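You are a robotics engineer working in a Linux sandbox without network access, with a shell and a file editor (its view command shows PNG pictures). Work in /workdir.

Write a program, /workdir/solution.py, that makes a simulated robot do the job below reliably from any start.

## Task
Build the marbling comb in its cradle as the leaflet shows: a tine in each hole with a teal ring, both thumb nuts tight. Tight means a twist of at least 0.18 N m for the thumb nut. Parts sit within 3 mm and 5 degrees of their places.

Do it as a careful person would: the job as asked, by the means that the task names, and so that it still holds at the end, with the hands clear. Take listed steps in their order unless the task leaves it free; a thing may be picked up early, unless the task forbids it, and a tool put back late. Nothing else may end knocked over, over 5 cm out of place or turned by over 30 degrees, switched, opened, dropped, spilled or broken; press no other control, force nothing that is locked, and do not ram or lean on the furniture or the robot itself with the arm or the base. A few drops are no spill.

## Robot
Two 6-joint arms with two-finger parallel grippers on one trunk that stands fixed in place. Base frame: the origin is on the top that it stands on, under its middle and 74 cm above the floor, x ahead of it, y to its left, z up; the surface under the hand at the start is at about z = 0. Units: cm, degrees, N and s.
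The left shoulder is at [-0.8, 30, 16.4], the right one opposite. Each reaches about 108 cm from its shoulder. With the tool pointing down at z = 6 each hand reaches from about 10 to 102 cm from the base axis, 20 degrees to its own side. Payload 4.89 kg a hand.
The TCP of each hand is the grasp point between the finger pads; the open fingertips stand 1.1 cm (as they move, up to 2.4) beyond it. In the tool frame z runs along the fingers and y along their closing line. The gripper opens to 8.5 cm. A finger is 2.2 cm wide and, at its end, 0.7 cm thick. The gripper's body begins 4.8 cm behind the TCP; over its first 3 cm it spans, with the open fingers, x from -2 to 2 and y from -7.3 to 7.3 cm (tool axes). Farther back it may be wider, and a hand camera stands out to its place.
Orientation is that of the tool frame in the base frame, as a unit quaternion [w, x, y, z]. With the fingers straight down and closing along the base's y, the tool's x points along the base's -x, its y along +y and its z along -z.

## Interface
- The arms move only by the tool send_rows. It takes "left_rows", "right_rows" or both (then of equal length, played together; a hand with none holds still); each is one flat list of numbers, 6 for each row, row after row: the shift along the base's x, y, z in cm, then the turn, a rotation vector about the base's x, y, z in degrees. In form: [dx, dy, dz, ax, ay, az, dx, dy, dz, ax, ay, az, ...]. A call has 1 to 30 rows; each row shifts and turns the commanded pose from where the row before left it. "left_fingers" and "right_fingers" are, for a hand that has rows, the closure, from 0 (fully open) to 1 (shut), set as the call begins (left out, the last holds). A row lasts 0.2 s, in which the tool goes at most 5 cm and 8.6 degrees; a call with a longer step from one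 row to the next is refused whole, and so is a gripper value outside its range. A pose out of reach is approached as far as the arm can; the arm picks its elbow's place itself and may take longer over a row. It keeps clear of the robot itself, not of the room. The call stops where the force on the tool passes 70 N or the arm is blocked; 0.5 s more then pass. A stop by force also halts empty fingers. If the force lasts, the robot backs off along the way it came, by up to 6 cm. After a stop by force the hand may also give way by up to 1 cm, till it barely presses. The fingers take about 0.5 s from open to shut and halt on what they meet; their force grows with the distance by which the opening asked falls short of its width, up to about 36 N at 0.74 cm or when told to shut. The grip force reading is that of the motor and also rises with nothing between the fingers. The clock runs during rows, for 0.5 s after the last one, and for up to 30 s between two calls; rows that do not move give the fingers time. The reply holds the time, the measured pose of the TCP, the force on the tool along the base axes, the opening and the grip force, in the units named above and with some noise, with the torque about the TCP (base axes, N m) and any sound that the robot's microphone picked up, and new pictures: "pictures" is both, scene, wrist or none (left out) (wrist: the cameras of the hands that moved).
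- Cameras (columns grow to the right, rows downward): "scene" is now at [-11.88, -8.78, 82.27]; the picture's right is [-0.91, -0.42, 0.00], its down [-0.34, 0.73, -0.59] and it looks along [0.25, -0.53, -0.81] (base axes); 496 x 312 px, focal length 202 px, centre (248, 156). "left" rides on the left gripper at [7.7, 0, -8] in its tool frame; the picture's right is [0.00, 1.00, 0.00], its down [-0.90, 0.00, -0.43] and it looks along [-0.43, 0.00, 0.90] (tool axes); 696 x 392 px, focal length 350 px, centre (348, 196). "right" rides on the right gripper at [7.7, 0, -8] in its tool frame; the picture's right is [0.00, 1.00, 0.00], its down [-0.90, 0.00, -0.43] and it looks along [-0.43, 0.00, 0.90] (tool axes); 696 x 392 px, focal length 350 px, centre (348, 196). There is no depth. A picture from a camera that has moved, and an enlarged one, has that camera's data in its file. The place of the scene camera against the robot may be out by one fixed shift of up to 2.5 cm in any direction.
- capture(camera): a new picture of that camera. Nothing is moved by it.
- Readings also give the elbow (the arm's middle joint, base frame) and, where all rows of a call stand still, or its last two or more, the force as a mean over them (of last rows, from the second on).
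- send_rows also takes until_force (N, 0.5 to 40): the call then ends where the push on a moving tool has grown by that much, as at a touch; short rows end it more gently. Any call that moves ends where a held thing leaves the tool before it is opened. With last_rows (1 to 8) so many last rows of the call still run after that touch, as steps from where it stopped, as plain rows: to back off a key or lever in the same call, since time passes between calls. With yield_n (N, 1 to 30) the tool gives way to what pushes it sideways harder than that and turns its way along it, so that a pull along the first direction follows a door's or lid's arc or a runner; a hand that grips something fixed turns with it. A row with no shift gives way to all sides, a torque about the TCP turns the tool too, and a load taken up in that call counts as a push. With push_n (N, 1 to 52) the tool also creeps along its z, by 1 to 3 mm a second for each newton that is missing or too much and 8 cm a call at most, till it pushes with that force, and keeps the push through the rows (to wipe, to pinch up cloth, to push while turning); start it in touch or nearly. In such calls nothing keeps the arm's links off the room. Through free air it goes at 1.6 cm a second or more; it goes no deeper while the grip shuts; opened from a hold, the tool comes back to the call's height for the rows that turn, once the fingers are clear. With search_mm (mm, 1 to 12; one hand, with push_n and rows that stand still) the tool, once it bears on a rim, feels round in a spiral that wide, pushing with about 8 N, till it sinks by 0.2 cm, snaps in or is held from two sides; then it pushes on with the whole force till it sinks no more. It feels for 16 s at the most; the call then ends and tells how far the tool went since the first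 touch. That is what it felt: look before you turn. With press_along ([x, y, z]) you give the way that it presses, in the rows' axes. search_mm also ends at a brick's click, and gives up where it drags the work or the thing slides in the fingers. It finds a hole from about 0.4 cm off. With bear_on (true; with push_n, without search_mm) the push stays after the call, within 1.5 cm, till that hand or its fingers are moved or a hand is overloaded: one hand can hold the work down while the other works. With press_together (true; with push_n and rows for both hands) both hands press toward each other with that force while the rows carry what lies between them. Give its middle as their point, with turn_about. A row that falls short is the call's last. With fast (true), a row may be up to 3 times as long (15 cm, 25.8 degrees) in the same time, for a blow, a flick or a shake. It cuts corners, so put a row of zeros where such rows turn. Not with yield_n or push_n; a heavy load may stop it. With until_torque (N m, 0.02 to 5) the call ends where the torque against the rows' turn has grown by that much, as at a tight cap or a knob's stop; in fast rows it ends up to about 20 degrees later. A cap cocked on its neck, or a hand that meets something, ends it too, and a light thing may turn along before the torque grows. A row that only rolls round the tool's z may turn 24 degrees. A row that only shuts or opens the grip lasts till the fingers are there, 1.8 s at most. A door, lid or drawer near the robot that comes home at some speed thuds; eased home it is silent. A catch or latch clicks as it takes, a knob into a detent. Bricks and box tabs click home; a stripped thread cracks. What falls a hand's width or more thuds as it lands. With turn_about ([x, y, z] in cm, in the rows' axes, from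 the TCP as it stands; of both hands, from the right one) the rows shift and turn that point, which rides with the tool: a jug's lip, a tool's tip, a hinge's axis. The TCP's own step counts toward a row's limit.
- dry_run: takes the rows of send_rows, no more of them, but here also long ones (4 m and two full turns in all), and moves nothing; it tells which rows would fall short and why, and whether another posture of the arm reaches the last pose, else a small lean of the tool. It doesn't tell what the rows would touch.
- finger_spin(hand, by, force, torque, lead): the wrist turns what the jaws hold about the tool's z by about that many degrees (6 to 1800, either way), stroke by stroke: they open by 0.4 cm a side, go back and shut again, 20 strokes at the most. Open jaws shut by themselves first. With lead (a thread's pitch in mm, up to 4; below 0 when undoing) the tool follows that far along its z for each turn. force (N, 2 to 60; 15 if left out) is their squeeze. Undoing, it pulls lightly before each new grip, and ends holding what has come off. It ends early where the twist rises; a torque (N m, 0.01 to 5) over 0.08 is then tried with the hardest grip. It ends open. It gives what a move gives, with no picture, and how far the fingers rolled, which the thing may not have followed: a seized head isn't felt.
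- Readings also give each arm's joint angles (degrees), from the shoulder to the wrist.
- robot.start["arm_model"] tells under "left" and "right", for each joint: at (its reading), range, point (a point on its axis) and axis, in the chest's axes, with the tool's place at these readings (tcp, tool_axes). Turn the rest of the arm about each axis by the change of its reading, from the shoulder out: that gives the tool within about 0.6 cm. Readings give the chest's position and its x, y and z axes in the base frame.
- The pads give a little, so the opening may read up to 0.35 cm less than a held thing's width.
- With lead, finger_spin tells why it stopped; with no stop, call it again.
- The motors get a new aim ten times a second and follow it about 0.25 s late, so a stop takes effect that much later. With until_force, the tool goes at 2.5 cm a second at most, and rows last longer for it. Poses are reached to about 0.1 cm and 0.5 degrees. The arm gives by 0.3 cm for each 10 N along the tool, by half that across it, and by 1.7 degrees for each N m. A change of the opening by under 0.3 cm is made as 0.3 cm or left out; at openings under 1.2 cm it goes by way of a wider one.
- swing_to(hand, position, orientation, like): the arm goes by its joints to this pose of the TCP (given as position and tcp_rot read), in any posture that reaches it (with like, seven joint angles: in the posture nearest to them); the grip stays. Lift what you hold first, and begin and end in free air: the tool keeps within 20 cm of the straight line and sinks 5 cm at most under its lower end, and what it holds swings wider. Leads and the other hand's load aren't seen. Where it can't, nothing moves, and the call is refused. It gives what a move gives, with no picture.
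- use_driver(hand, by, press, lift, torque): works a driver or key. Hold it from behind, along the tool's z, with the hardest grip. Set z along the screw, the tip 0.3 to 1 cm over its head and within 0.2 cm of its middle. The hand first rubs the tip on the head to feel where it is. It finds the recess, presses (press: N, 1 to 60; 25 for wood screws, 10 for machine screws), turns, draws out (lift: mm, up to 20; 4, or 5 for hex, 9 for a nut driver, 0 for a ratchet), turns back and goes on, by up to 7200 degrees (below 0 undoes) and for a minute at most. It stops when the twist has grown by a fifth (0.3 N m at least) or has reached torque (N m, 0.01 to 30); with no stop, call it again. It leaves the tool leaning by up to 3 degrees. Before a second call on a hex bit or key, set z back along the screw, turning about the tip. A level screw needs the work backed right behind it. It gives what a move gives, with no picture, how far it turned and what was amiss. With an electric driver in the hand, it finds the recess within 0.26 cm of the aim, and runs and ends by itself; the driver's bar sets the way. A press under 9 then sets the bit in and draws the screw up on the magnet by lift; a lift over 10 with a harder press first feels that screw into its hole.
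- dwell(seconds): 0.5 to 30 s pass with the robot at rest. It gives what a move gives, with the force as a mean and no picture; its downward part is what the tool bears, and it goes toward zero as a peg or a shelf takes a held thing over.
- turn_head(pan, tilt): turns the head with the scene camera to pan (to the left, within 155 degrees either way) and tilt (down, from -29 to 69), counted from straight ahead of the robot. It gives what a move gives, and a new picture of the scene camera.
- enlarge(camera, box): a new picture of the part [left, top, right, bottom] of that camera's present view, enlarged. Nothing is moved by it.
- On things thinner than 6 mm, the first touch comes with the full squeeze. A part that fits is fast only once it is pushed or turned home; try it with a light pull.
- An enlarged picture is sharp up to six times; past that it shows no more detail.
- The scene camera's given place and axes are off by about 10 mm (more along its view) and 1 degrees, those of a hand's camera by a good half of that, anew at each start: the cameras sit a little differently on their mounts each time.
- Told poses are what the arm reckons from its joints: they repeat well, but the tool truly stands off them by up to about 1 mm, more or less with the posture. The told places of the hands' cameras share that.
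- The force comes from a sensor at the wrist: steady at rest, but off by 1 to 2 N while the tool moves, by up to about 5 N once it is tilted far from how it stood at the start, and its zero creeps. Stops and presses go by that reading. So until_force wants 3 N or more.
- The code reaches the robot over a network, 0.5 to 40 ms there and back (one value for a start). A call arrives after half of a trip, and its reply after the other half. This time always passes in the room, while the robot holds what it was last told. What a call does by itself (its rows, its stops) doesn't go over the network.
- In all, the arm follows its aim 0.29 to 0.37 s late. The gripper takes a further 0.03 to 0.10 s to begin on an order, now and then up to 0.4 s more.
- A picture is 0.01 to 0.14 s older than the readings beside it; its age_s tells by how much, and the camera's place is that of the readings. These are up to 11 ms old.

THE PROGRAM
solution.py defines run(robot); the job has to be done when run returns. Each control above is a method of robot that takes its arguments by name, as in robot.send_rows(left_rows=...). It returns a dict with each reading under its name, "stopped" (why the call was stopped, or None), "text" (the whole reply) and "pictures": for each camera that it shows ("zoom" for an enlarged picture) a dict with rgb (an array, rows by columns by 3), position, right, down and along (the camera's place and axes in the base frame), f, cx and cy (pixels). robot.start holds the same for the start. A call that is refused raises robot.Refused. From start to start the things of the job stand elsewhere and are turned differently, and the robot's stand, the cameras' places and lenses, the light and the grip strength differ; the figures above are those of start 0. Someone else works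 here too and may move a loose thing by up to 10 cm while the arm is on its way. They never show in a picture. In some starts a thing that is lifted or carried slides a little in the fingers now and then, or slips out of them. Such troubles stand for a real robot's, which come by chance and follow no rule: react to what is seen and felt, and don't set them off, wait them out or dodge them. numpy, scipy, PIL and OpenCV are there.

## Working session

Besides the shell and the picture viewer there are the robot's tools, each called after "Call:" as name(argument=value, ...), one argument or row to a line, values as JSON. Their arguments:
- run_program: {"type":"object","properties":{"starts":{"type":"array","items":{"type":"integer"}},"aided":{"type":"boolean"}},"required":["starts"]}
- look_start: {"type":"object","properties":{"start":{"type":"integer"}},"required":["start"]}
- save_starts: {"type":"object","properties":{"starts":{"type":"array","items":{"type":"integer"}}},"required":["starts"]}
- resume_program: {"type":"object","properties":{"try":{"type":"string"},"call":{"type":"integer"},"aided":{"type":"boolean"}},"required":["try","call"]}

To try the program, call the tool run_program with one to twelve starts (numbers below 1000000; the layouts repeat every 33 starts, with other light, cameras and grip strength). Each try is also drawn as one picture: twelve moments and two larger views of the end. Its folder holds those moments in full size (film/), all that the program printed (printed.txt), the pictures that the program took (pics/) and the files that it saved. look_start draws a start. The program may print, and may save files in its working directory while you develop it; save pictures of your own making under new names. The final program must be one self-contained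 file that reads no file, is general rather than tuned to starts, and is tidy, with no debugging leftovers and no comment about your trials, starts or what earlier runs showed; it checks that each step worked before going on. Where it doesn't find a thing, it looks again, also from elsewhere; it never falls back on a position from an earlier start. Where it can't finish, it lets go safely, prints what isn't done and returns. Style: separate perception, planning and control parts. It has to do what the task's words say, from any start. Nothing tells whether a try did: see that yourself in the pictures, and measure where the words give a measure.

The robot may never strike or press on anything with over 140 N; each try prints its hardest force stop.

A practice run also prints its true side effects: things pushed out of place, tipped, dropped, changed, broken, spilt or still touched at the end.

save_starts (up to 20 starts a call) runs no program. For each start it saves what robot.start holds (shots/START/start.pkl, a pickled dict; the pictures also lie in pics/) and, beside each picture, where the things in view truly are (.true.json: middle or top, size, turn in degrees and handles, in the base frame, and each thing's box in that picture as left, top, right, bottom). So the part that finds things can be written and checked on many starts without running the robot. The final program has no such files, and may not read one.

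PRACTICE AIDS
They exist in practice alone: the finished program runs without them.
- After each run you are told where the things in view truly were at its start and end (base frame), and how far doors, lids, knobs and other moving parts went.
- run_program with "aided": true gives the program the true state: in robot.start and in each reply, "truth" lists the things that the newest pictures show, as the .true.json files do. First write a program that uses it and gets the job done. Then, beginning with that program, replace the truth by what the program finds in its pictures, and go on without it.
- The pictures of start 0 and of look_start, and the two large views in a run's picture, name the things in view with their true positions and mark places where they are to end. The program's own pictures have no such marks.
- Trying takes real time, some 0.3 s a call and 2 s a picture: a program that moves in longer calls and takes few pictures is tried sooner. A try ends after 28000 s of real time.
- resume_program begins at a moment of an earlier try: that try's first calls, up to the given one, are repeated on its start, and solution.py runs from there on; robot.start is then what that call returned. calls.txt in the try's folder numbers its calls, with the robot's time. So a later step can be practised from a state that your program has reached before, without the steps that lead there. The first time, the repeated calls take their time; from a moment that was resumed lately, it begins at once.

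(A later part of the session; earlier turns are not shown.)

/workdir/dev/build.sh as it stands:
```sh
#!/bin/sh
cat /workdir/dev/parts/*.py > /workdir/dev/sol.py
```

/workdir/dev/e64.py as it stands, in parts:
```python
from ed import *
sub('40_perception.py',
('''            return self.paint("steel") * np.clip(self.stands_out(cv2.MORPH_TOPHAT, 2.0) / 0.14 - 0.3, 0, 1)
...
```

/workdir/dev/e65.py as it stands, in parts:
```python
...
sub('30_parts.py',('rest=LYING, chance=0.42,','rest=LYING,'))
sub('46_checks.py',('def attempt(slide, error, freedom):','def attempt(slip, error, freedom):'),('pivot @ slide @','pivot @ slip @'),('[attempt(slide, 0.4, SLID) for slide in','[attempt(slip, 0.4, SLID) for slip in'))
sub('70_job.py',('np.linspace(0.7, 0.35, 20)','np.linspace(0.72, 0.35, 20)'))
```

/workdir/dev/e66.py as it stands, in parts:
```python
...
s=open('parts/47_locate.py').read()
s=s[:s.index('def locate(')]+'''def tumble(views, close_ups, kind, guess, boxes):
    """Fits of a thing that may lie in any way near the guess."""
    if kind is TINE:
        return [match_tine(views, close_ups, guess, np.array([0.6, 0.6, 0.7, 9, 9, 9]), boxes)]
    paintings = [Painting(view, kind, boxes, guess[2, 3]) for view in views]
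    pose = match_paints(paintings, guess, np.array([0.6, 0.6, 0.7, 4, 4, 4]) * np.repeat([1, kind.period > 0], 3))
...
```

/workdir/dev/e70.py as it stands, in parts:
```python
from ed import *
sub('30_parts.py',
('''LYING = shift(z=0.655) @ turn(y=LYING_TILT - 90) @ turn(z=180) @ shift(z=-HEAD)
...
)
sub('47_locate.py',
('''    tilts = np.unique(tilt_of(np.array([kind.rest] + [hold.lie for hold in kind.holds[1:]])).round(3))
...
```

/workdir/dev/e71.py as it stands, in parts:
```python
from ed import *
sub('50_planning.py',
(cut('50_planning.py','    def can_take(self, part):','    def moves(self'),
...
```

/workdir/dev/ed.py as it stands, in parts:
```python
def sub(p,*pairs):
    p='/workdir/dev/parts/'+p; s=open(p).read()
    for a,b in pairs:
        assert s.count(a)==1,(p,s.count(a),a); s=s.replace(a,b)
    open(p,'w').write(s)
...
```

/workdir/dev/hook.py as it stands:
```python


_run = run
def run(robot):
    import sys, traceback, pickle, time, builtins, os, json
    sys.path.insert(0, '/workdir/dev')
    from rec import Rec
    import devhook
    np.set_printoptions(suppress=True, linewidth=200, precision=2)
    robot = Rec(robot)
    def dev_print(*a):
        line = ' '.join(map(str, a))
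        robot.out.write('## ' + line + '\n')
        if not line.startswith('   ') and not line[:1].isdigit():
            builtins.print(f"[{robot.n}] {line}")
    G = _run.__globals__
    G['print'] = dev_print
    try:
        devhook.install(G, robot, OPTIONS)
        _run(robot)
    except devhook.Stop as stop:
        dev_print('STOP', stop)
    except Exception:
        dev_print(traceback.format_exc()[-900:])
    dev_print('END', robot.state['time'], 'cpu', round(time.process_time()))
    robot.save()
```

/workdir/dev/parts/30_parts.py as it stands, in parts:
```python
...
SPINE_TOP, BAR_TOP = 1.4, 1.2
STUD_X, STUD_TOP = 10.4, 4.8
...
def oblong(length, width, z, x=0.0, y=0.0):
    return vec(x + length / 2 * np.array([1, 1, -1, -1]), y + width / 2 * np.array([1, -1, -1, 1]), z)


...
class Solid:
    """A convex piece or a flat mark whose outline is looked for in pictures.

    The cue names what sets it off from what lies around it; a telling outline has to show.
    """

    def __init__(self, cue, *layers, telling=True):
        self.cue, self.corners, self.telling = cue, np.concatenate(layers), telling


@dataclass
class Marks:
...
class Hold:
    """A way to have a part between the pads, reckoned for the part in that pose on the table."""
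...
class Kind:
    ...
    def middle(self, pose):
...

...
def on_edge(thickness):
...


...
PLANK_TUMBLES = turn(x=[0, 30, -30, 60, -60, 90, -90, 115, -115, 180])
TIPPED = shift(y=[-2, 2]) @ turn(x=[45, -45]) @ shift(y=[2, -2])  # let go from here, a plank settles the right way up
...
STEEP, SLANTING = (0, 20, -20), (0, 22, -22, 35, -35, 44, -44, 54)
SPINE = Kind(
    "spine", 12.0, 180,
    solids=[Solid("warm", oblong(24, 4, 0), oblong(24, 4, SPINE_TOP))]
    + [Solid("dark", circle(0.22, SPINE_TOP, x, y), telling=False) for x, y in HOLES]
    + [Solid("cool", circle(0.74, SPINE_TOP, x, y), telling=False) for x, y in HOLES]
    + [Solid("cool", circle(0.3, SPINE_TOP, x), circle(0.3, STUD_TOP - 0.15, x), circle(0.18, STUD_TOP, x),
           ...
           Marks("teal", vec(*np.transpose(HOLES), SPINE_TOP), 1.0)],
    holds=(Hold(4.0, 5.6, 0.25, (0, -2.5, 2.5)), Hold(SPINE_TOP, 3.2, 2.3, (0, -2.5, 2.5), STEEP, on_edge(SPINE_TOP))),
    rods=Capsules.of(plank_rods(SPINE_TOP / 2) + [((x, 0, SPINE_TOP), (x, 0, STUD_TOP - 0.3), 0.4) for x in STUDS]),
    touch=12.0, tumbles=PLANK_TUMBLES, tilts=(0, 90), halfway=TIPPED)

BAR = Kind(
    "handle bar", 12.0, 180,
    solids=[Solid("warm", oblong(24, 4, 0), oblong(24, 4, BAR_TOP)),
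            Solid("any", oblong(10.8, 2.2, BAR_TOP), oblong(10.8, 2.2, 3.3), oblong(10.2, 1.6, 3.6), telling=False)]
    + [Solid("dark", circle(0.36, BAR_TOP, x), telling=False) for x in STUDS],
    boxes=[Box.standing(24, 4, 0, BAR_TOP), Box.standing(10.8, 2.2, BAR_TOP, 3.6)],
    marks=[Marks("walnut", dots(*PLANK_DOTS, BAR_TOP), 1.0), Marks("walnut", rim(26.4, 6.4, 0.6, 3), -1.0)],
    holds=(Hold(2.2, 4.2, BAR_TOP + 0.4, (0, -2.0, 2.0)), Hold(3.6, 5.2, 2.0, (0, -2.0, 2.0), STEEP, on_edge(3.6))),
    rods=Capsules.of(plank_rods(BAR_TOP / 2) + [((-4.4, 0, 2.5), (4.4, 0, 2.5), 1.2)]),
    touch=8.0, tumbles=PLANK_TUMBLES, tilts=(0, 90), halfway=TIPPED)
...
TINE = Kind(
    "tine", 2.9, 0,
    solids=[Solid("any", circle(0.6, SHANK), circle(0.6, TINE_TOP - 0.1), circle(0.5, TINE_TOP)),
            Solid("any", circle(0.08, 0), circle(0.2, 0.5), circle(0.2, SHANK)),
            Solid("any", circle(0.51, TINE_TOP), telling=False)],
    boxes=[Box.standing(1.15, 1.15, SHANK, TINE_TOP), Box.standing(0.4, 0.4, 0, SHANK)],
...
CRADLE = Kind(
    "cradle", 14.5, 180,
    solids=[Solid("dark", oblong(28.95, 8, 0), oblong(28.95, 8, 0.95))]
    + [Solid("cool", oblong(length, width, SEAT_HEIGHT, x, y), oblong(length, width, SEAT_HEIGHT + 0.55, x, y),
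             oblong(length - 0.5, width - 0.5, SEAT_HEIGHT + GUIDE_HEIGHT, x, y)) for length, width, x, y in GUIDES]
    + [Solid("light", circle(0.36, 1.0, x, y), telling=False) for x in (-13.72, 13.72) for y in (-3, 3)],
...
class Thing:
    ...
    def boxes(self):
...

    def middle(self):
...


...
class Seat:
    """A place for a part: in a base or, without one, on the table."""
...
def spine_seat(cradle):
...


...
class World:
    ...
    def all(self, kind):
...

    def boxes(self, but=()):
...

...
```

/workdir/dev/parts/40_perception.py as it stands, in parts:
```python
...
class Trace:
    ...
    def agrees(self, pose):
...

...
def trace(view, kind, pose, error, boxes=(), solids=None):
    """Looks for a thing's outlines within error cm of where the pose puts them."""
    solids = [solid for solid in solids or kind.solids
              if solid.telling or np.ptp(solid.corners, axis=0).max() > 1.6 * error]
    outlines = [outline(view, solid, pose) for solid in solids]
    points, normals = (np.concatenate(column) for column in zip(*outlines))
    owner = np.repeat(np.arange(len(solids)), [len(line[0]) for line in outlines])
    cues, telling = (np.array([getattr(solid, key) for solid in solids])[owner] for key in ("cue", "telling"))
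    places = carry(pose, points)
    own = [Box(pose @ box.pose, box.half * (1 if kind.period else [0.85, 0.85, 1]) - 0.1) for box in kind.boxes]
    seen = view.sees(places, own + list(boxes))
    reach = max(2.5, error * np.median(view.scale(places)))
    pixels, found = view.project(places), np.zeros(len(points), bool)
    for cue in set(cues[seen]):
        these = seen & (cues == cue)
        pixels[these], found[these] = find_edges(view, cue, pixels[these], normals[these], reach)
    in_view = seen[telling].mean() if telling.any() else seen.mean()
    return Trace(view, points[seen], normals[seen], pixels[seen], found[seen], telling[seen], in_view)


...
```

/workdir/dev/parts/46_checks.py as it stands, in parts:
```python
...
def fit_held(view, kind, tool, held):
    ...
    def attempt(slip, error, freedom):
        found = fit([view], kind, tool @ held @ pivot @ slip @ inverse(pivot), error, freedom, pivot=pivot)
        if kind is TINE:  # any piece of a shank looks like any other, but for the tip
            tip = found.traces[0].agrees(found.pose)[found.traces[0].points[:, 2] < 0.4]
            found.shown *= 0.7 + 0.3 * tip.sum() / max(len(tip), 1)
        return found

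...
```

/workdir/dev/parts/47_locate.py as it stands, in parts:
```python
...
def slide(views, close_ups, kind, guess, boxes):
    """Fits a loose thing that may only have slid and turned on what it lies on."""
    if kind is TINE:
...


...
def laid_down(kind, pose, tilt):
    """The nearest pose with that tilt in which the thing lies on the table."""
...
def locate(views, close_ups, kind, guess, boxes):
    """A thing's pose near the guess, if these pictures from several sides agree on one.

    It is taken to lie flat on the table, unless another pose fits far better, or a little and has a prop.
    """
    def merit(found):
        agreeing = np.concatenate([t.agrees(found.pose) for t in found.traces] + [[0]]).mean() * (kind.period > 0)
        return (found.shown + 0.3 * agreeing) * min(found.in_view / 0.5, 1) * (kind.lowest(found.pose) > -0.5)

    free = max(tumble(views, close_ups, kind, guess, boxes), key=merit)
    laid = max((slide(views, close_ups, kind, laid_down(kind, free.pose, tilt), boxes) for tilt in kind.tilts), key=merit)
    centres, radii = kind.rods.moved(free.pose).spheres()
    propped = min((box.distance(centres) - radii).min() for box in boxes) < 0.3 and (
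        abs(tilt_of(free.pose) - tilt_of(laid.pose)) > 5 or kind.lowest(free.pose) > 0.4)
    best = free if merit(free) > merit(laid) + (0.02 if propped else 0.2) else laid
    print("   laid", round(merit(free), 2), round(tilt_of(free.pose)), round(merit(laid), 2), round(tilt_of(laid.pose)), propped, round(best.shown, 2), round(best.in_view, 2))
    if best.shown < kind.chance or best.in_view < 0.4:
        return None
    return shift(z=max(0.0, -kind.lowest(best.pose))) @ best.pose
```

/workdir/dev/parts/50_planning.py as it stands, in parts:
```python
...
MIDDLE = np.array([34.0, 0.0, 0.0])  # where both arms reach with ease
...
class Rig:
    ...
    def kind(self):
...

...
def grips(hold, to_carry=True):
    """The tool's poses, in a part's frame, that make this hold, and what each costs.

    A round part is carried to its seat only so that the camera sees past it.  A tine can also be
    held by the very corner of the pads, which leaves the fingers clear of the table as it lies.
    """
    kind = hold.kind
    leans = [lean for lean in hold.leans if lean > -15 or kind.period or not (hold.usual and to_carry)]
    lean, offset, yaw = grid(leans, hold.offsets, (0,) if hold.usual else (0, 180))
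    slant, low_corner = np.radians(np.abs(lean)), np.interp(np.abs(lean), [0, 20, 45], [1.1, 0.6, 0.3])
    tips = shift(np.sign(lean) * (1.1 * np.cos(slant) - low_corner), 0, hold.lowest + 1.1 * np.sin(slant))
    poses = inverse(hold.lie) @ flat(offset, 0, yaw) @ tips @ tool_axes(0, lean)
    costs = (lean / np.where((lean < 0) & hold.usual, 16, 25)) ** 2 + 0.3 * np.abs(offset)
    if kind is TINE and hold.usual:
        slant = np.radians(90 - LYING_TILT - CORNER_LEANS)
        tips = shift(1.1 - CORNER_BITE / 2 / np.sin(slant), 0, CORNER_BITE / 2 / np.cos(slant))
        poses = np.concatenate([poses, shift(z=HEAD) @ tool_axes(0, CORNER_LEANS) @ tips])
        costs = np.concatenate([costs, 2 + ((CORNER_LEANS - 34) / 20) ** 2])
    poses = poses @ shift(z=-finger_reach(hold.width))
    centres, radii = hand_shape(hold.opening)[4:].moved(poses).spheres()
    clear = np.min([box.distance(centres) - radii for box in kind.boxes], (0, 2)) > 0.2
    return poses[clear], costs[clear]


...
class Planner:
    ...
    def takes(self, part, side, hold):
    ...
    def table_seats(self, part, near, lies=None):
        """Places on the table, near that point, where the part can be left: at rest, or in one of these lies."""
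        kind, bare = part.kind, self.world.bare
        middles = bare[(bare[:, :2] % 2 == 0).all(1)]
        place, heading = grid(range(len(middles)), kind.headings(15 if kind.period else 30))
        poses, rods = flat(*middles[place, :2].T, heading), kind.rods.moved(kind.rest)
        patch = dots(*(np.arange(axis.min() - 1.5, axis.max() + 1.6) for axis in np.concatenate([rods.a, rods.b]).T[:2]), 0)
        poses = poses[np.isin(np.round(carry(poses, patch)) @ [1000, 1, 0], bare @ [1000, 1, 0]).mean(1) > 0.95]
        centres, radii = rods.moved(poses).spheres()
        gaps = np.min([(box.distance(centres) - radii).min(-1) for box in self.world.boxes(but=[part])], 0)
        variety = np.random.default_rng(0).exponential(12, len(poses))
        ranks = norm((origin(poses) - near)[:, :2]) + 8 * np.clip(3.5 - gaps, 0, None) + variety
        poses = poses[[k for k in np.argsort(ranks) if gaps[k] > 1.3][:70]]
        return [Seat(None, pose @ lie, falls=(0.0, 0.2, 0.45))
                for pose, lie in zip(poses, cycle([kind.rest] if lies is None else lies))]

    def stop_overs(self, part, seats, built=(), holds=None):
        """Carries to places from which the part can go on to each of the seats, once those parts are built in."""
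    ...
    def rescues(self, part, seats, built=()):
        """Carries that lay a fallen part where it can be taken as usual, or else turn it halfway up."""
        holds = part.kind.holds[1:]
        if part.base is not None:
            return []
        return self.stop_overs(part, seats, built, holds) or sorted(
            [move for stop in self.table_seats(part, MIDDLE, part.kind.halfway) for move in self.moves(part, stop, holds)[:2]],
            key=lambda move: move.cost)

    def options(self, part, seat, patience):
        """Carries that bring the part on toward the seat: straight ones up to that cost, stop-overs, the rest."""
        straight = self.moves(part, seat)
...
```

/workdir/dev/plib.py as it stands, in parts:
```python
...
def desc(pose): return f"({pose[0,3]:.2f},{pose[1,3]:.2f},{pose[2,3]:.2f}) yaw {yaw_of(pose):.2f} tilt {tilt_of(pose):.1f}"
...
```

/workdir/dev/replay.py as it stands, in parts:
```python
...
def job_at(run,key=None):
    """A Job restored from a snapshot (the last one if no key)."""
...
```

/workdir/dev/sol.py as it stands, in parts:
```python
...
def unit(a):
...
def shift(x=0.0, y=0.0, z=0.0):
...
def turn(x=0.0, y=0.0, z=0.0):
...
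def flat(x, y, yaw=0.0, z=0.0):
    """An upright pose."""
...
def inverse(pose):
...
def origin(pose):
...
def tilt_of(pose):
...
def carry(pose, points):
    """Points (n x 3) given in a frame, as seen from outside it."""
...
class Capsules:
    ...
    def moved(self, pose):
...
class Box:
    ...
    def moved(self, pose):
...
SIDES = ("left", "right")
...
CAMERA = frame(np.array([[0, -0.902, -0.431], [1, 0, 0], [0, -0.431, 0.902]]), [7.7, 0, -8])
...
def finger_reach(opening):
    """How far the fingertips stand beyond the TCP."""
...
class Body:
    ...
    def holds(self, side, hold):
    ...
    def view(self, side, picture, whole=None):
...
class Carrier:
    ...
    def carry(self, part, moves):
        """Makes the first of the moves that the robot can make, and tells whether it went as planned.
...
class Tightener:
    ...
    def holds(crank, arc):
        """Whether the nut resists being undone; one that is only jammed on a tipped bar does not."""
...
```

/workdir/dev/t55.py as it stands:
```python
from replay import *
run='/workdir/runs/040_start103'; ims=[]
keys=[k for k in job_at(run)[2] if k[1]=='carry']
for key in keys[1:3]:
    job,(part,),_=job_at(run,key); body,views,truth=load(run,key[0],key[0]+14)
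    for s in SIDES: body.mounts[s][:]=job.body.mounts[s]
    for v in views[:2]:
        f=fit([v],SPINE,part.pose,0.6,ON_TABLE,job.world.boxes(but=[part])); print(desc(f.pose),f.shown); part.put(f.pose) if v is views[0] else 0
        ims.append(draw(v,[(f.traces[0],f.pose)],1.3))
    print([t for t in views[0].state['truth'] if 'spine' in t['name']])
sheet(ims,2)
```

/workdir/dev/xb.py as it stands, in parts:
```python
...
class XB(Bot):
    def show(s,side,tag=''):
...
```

View /workdir/pics/m.png

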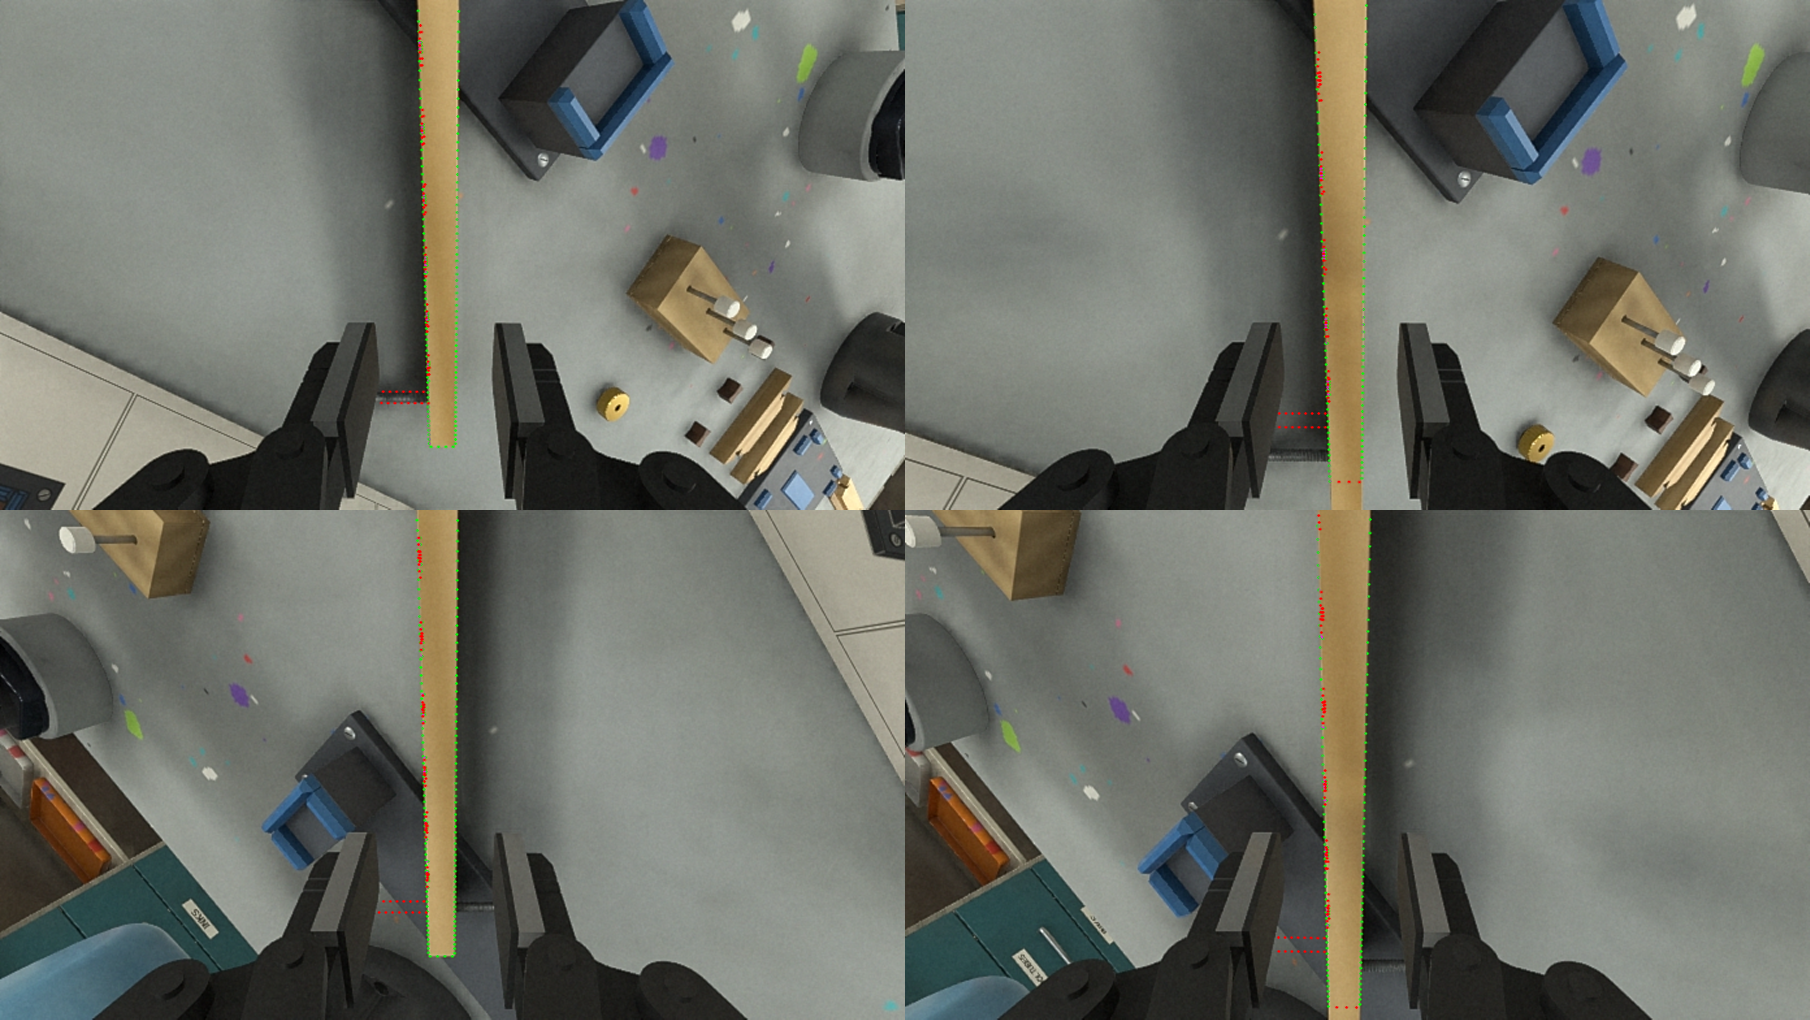

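```bash
cd /workdir/dev; cat > e72.py <<'E'
from ed import *
sub('30_parts.py',
('''    The cue names what sets it off from what lies around it; a telling outline has to show.
    """

    def __init__(self, cue, *layers, telling=True):
        self.cue, self.corners, self.telling = cue, np.concatenate(layers), telling
''','''    The cue names what sets it off from what lies around it; a telling outline has to show.
    Some pieces stand out only once the thing is tilted.
    """

    def __init__(self, cue, *layers, telling=True, from_tilt=0.0):
        self.cue, self.corners, self.telling, self.from_tilt = cue, np.concatenate(layers), telling, from_tilt
        self.flat = len(layers) == 1
'''),
('''            Solid("any", oblong(10.8, 2.2, BAR_TOP), oblong(10.8, 2.2, 3.3), oblong(10.2, 1.6, 3.6), telling=False)]''',
'''            Solid("any", oblong(10.8, 2.2, BAR_TOP), oblong(10.8, 2.2, 3.3), oblong(10.2, 1.6, 3.6),
                  telling=False, from_tilt=40)]'''),
('''    holds=(Hold(4.0, 5.6, 0.25, (0, -2.5, 2.5)), Hold(SPINE_TOP, 3.2, 2.3, (0, -2.5, 2.5), STEEP, on_edge(SPINE_TOP))),
''','''    holds=(Hold(4.0, 5.6, 0.25, (0, -2.5, 2.5)), Hold(SPINE_TOP, 3.2, 2.3, (0, -3, 3, -6, 6), STEEP, on_edge(SPINE_TOP)),
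           Hold(0.6, 2.4, SPINE_TOP + 0.4, (0,), STEEP, turn(z=90) @ shift(x=STUD_X))),
'''),
('''tumbles=PLANK_TUMBLES, tilts=(0, 90), halfway=TIPPED)

BAR''','''tumbles=PLANK_TUMBLES, tilts=(0, 90, 118.6), halfway=TIPPED)

BAR'''),
('''    holds=(Hold(2.2, 4.2, BAR_TOP + 0.4, (0, -2.0, 2.0)), Hold(3.6, 5.2, 2.0, (0, -2.0, 2.0), STEEP, on_edge(3.6))),
''','''    holds=(Hold(2.2, 4.2, BAR_TOP + 0.4, (0, -2, 2, -3.6, 3.6)), Hold(3.6, 5.2, 2.0, (0, -3, 3), STEEP, on_edge(3.6))),
'''),
('''tumbles=PLANK_TUMBLES, tilts=(0, 90), halfway=TIPPED)''','''tumbles=PLANK_TUMBLES, tilts=(0, 90, 110.5), halfway=TIPPED)'''),
)
sub('40_perception.py',
('''    solids = [solid for solid in solids or kind.solids
              if solid.telling or np.ptp(solid.corners, axis=0).max() > 1.6 * error]
''','''    edge_on = abs(unit(origin(view.pose) - kind.middle(pose)) @ pose[:3, 2]) < 0.2
    solids = [solid for solid in solids or kind.solids if solid.telling or (
        np.ptp(solid.corners, axis=0).max() > 1.6 * error and tilt_of(pose) >= solid.from_tilt
        and not (solid.flat and edge_on))]
'''))
sub('46_checks.py',
('''        if kind is TINE:  # any piece of a shank looks like any other, but for the tip
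            tip = found.traces[0].agrees(found.pose)[found.traces[0].points[:, 2] < 0.4]
            found.shown *= 0.7 + 0.3 * tip.sum() / max(len(tip), 1)
''','''        if kind in (TINE, BAR):  # one stretch of them looks like another, but for the tine's tip and the bar's holes
            x, y, z = np.abs(found.traces[0].points.T)
            landmark = found.traces[0].agrees(found.pose)[z < 0.4 if kind is TINE else (x > 9.5) & (y < 1)]
            found.shown *= 0.7 + 0.3 * landmark.sum() / max(len(landmark), 1)
'''))
sub('47_locate.py',
('''    laid = max((slide(views, close_ups, kind, laid_down(kind, free.pose, tilt), boxes) for tilt in kind.tilts), key=merit)''',
'''    twins = free.pose @ kind.boxes[0].pose @ turn(x=[0, 180] if kind.period else [0]) @ inverse(kind.boxes[0].pose)
    laid = max((slide(views, close_ups, kind, laid_down(kind, pose, tilt), boxes)
                for pose, tilt in product(twins, kind.tilts)), key=merit)'''))
sub('50_planning.py',
('''    A round part is carried to its seat only so that the camera sees past it.  A tine can also be
    held by the very corner of the pads, which leaves the fingers clear of the table as it lies.
''','''    A round part is carried to its seat only so that the camera sees past it, the bar rather so that
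    the camera sees one of its holes.  A tine can also be held by the very corner of the pads, which
    leaves the fingers clear of the table as it lies.
'''),
('''    poses = poses @ shift(z=-finger_reach(hold.width))
''','''    poses = poses @ shift(z=-finger_reach(hold.width))
    if kind is BAR and hold.usual:
        _, y, z = carry(inverse(poses @ CAMERA), [(STUD_X + 0.5, 0, BAR_TOP)])[:, 0].T
        costs += 2.5 * (-y > 0.53 * z)
'''),
('''        poses, rods = flat(*middles[place, :2].T, heading), kind.rods.moved(kind.rest)
''','''        lies = [kind.rest] if lies is None else lies
        poses, rods = flat(*middles[place, :2].T, heading), kind.rods.moved(lies[0])
'''),
('''        return [Seat(None, pose @ lie, falls=(0.0, 0.2, 0.45))
                for pose, lie in zip(poses, cycle([kind.rest] if lies is None else lies))]
''','''        return [Seat(None, pose @ lie, falls=(0.0, 0.2, 0.45)) for pose, lie in zip(poses, cycle(lies))]
'''),
('''        if part.base is not None:
            return []
        return self.stop_overs(part, seats, built, holds) or sorted(
            [move for stop in self.table_seats(part, MIDDLE, part.kind.halfway) for move in self.moves(part, stop, holds)[:2]],
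            key=lambda move: move.cost)
''','''        if part.base is not None:
            return []
        moves = self.stop_overs(part, seats, built, holds)
        if not moves and len(part.kind.halfway):
            moves = [move for stop in self.table_seats(part, MIDDLE, part.kind.halfway)
                     for move in self.moves(part, stop, holds)[:2]]
        return sorted(moves, key=lambda move: move.cost)
'''))
E
python3 e72.py; sh build.sh; cat > t56.py <<'E'
from replay import *
import time
P,C=grips(BAR.holds[0])
for g,c in zip(P,C): print(f"lean {np.degrees(np.arctan2(g[0,2],-g[2,2])):.0f} x {g[0,3]:.1f} cost {c:.1f}",end=' | ')
print([len(grips(h)[0]) for h in SPINE.holds])
for r in sys.argv[1:]:
    job,extra,keys=job_at('/workdir/runs/'+r); w,p=job.world,job.planner
    t=w.all(SPINE)[0]
    print(r,desc(t.pose),[(s[0],k,int(np.isfinite(p.takes(t,s,h)).sum()),p.takes(t,s,h).min().round(1)) for s in SIDES for k,h in enumerate(SPINE.holds)])
    t0=time.time(); m=list(p.options(t,spine_seat(w.all(CRADLE)[0]),8)); print(len(m),[(x.side,SPINE.holds.index(x.hold),round(x.cost,1),origin(x.seat.pose).round()) for x in m[:3]],time.time()-t0)
E
python3 t56.py 040_start106 040_start109; python3 t54.py; python3 t55.py
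```

```text
lean 0 x -0.0 cost 0.0 | lean 0 x -2.0 cost 0.6 | lean 0 x 2.0 cost 0.6 | lean 0 x -3.6 cost 1.1 | lean 0 x 3.6 cost 1.1 | lean 12 x -0.2 cost 0.2 | lean 12 x -2.2 cost 0.8 | lean 12 x 1.8 cost 0.8 | lean 12 x -3.8 cost 1.3 | lean 12 x 3.4 cost 1.3 | lean -12 x 0.2 cost 0.6 | lean -12 x -1.8 cost 1.2 | lean -12 x 2.2 cost 1.2 | lean -12 x -3.4 cost 1.6 | lean -12 x 3.8 cost 1.6 | lean 22 x -0.5 cost 0.8 | lean 22 x -2.5 cost 1.4 | lean 22 x 1.5 cost 1.4 | lean 22 x -4.1 cost 1.9 | lean 22 x 3.1 cost 1.9 | lean -22 x 0.5 cost 1.9 | lean -22 x -1.5 cost 2.5 | lean -22 x 2.5 cost 2.5 | lean -22 x -3.1 cost 3.0 | lean -22 x 4.1 cost 3.0 | lean 32 x -0.8 cost 1.6 | lean 32 x -2.8 cost 2.2 | lean 32 x 1.2 cost 2.2 | lean 32 x -4.4 cost 2.7 | lean 32 x 2.8 cost 2.7 | lean -32 x 0.8 cost 4.0 | lean -32 x -1.2 cost 4.6 | lean -32 x 2.8 cost 4.6 | lean -32 x -2.8 cost 5.1 | lean -32 x 4.4 cost 5.1 | lean 42 x -1.1 cost 2.8 | lean 42 x -3.1 cost 3.4 | lean 42 x 0.9 cost 3.4 | lean 42 x -4.7 cost 3.9 | lean 42 x 2.5 cost 3.9 | lean -42 x 1.1 cost 6.9 | lean -42 x -0.9 cost 7.5 | lean -42 x 3.1 cost 7.5 | lean -42 x -2.5 cost 8.0 | lean -42 x 4.7 cost 8.0 | lean 52 x -1.5 cost 4.3 | lean 52 x -3.5 cost 4.9 | lean 52 x -5.1 cost 5.4 | [23, 30, 6]
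040_start106 (27.10,-36.77,0.00) yaw 91.75 tilt 0.0 [('l', 0, 0, np.float64(inf)), ('l', 1, 0, np.float64(inf)), ('l', 2, 6, np.float64(0.0)), ('r', 0, 0, np.float64(inf)), ('r', 1, 0, np.float64(inf)), ('r', 2, 4, np.float64(0.6))]
2 [('left', 2, np.float64(0.8), array([ 28., -18.,   0.])), ('left', 2, np.float64(0.9), array([ 28., -18.,   0.]))] 1.5481066703796387
040_start109 (26.91,-40.87,0.00) yaw 88.33 tilt 0.0 [('l', 0, 0, np.float64(inf)), ('l', 1, 0, np.float64(inf)), ('l', 2, 6, np.float64(0.0)), ('r', 0, 0, np.float64(inf)), ('r', 1, 0, np.float64(inf)), ('r', 2, 4, np.float64(0.6))]
4 [('left', 2, np.float64(3.2), array([ 30., -18.,   0.])), ('left', 2, np.float64(3.2), array([ 26., -20.,   0.])), ('left', 2, np.float64(3.3), array([ 30., -18.,   0.]))] 1.7663233280181885
(29.98,-34.52,0.00) yaw 89.90 tilt 0.0 1.0
(29.98,-34.54,0.00) yaw 89.93 tilt 0.0 1.0
0.7 [0.027 0.008 4.105]
0.4108695652173913 [ 0.022 -0.002  4.126]
0.7 [0.011 0.027 4.062]
[{'name': 'comb handle bar', 'centre': [29.9, -34.6, 1.8], 'size': [24.0, 4.0, 3.6], 'yaw': -90.0, 'tilt': 0, 'foot_top_z': [0.0, 3.6]}]
(29.63,-25.37,3.06) yaw 46.25 tilt 118.3 1.0
(28.73,-26.28,3.06) yaw 46.25 tilt 118.3 0.7272727272727273
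[{'name': 'comb spine', 'centre': [31.0, -26.9, 1.9], 'size': [24.0, 4.0, 4.8], 'yaw': 46.0, 'tilt': 119, 'foot_top_z': [-1.6, 5.4]}]
(30.44,-26.29,2.47) yaw 46.02 tilt 61.5 1.0
(31.06,-25.70,2.47) yaw 46.02 tilt 61.5 0.7272727272727273
[{'name': 'comb spine', 'centre': [31.0, -26.9, 1.9], 'size': [24.0, 4.0, 4.8], 'yaw': 46.0, 'tilt': 119, 'foot_top_z': [-1.6, 5.4]}]
```

```bash
cd /workdir/dev; wc -l parts/*; ls /workdir/runs | tail -20; cat mk.sh; cat final.py
```

```text
   204 parts/10_geometry.py
   139 parts/20_robot.py
   328 parts/30_parts.py
   308 parts/40_perception.py
   100 parts/45_stock.py
    47 parts/46_checks.py
    75 parts/47_locate.py
   418 parts/50_planning.py
   213 parts/60_control.py
   602 parts/70_job.py
  2434 total
036_start111
036_start115
037_start100
037_start109
037_start111
037_start115
037_start116
037_start118
038_start100
038_start109
038_start115
038_start118
039_start200
039_start205
039_start210
039_start215
040_start100
040_start103
040_start106
040_start109
#!/bin/sh
cd /workdir/dev; sh build.sh; (cat sol.py; echo; echo "OPTIONS = dict($1)"; cat hook.py) > ../solution.py; python3 -m py_compile ../solution.py
import re,subprocess,ast
subprocess.run(['sh','/workdir/dev/build.sh'])
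out=[]
for line in open('/workdir/dev/sol.py').read().split('\n'):
    s=line.strip()
    if s.startswith('print("   ') or re.match(r'print\(f"\{(self\.)?body\.state\[.time.\]',s): continue
    out.append(line)
text='\n'.join(out).rstrip('\n')+'\n'
text=re.sub(r'\n+(def |class |@dataclass|@cache|# ====.*\n# \w.*\n# ====)',lambda m:'\n\n\n'+m.group(1),text)
text=re.sub(r'(@dataclass(\(eq=False\))?|@cache)\n\n\n',r'\1\n',text)
ast.parse(text)
open('/workdir/solution.py','w').write(text)
print(len(text.split('\n')),'lines; longest',max(map(len,text.split('\n'))))
print([l.strip() for l in text.split('\n') if 'print(' in l])
```

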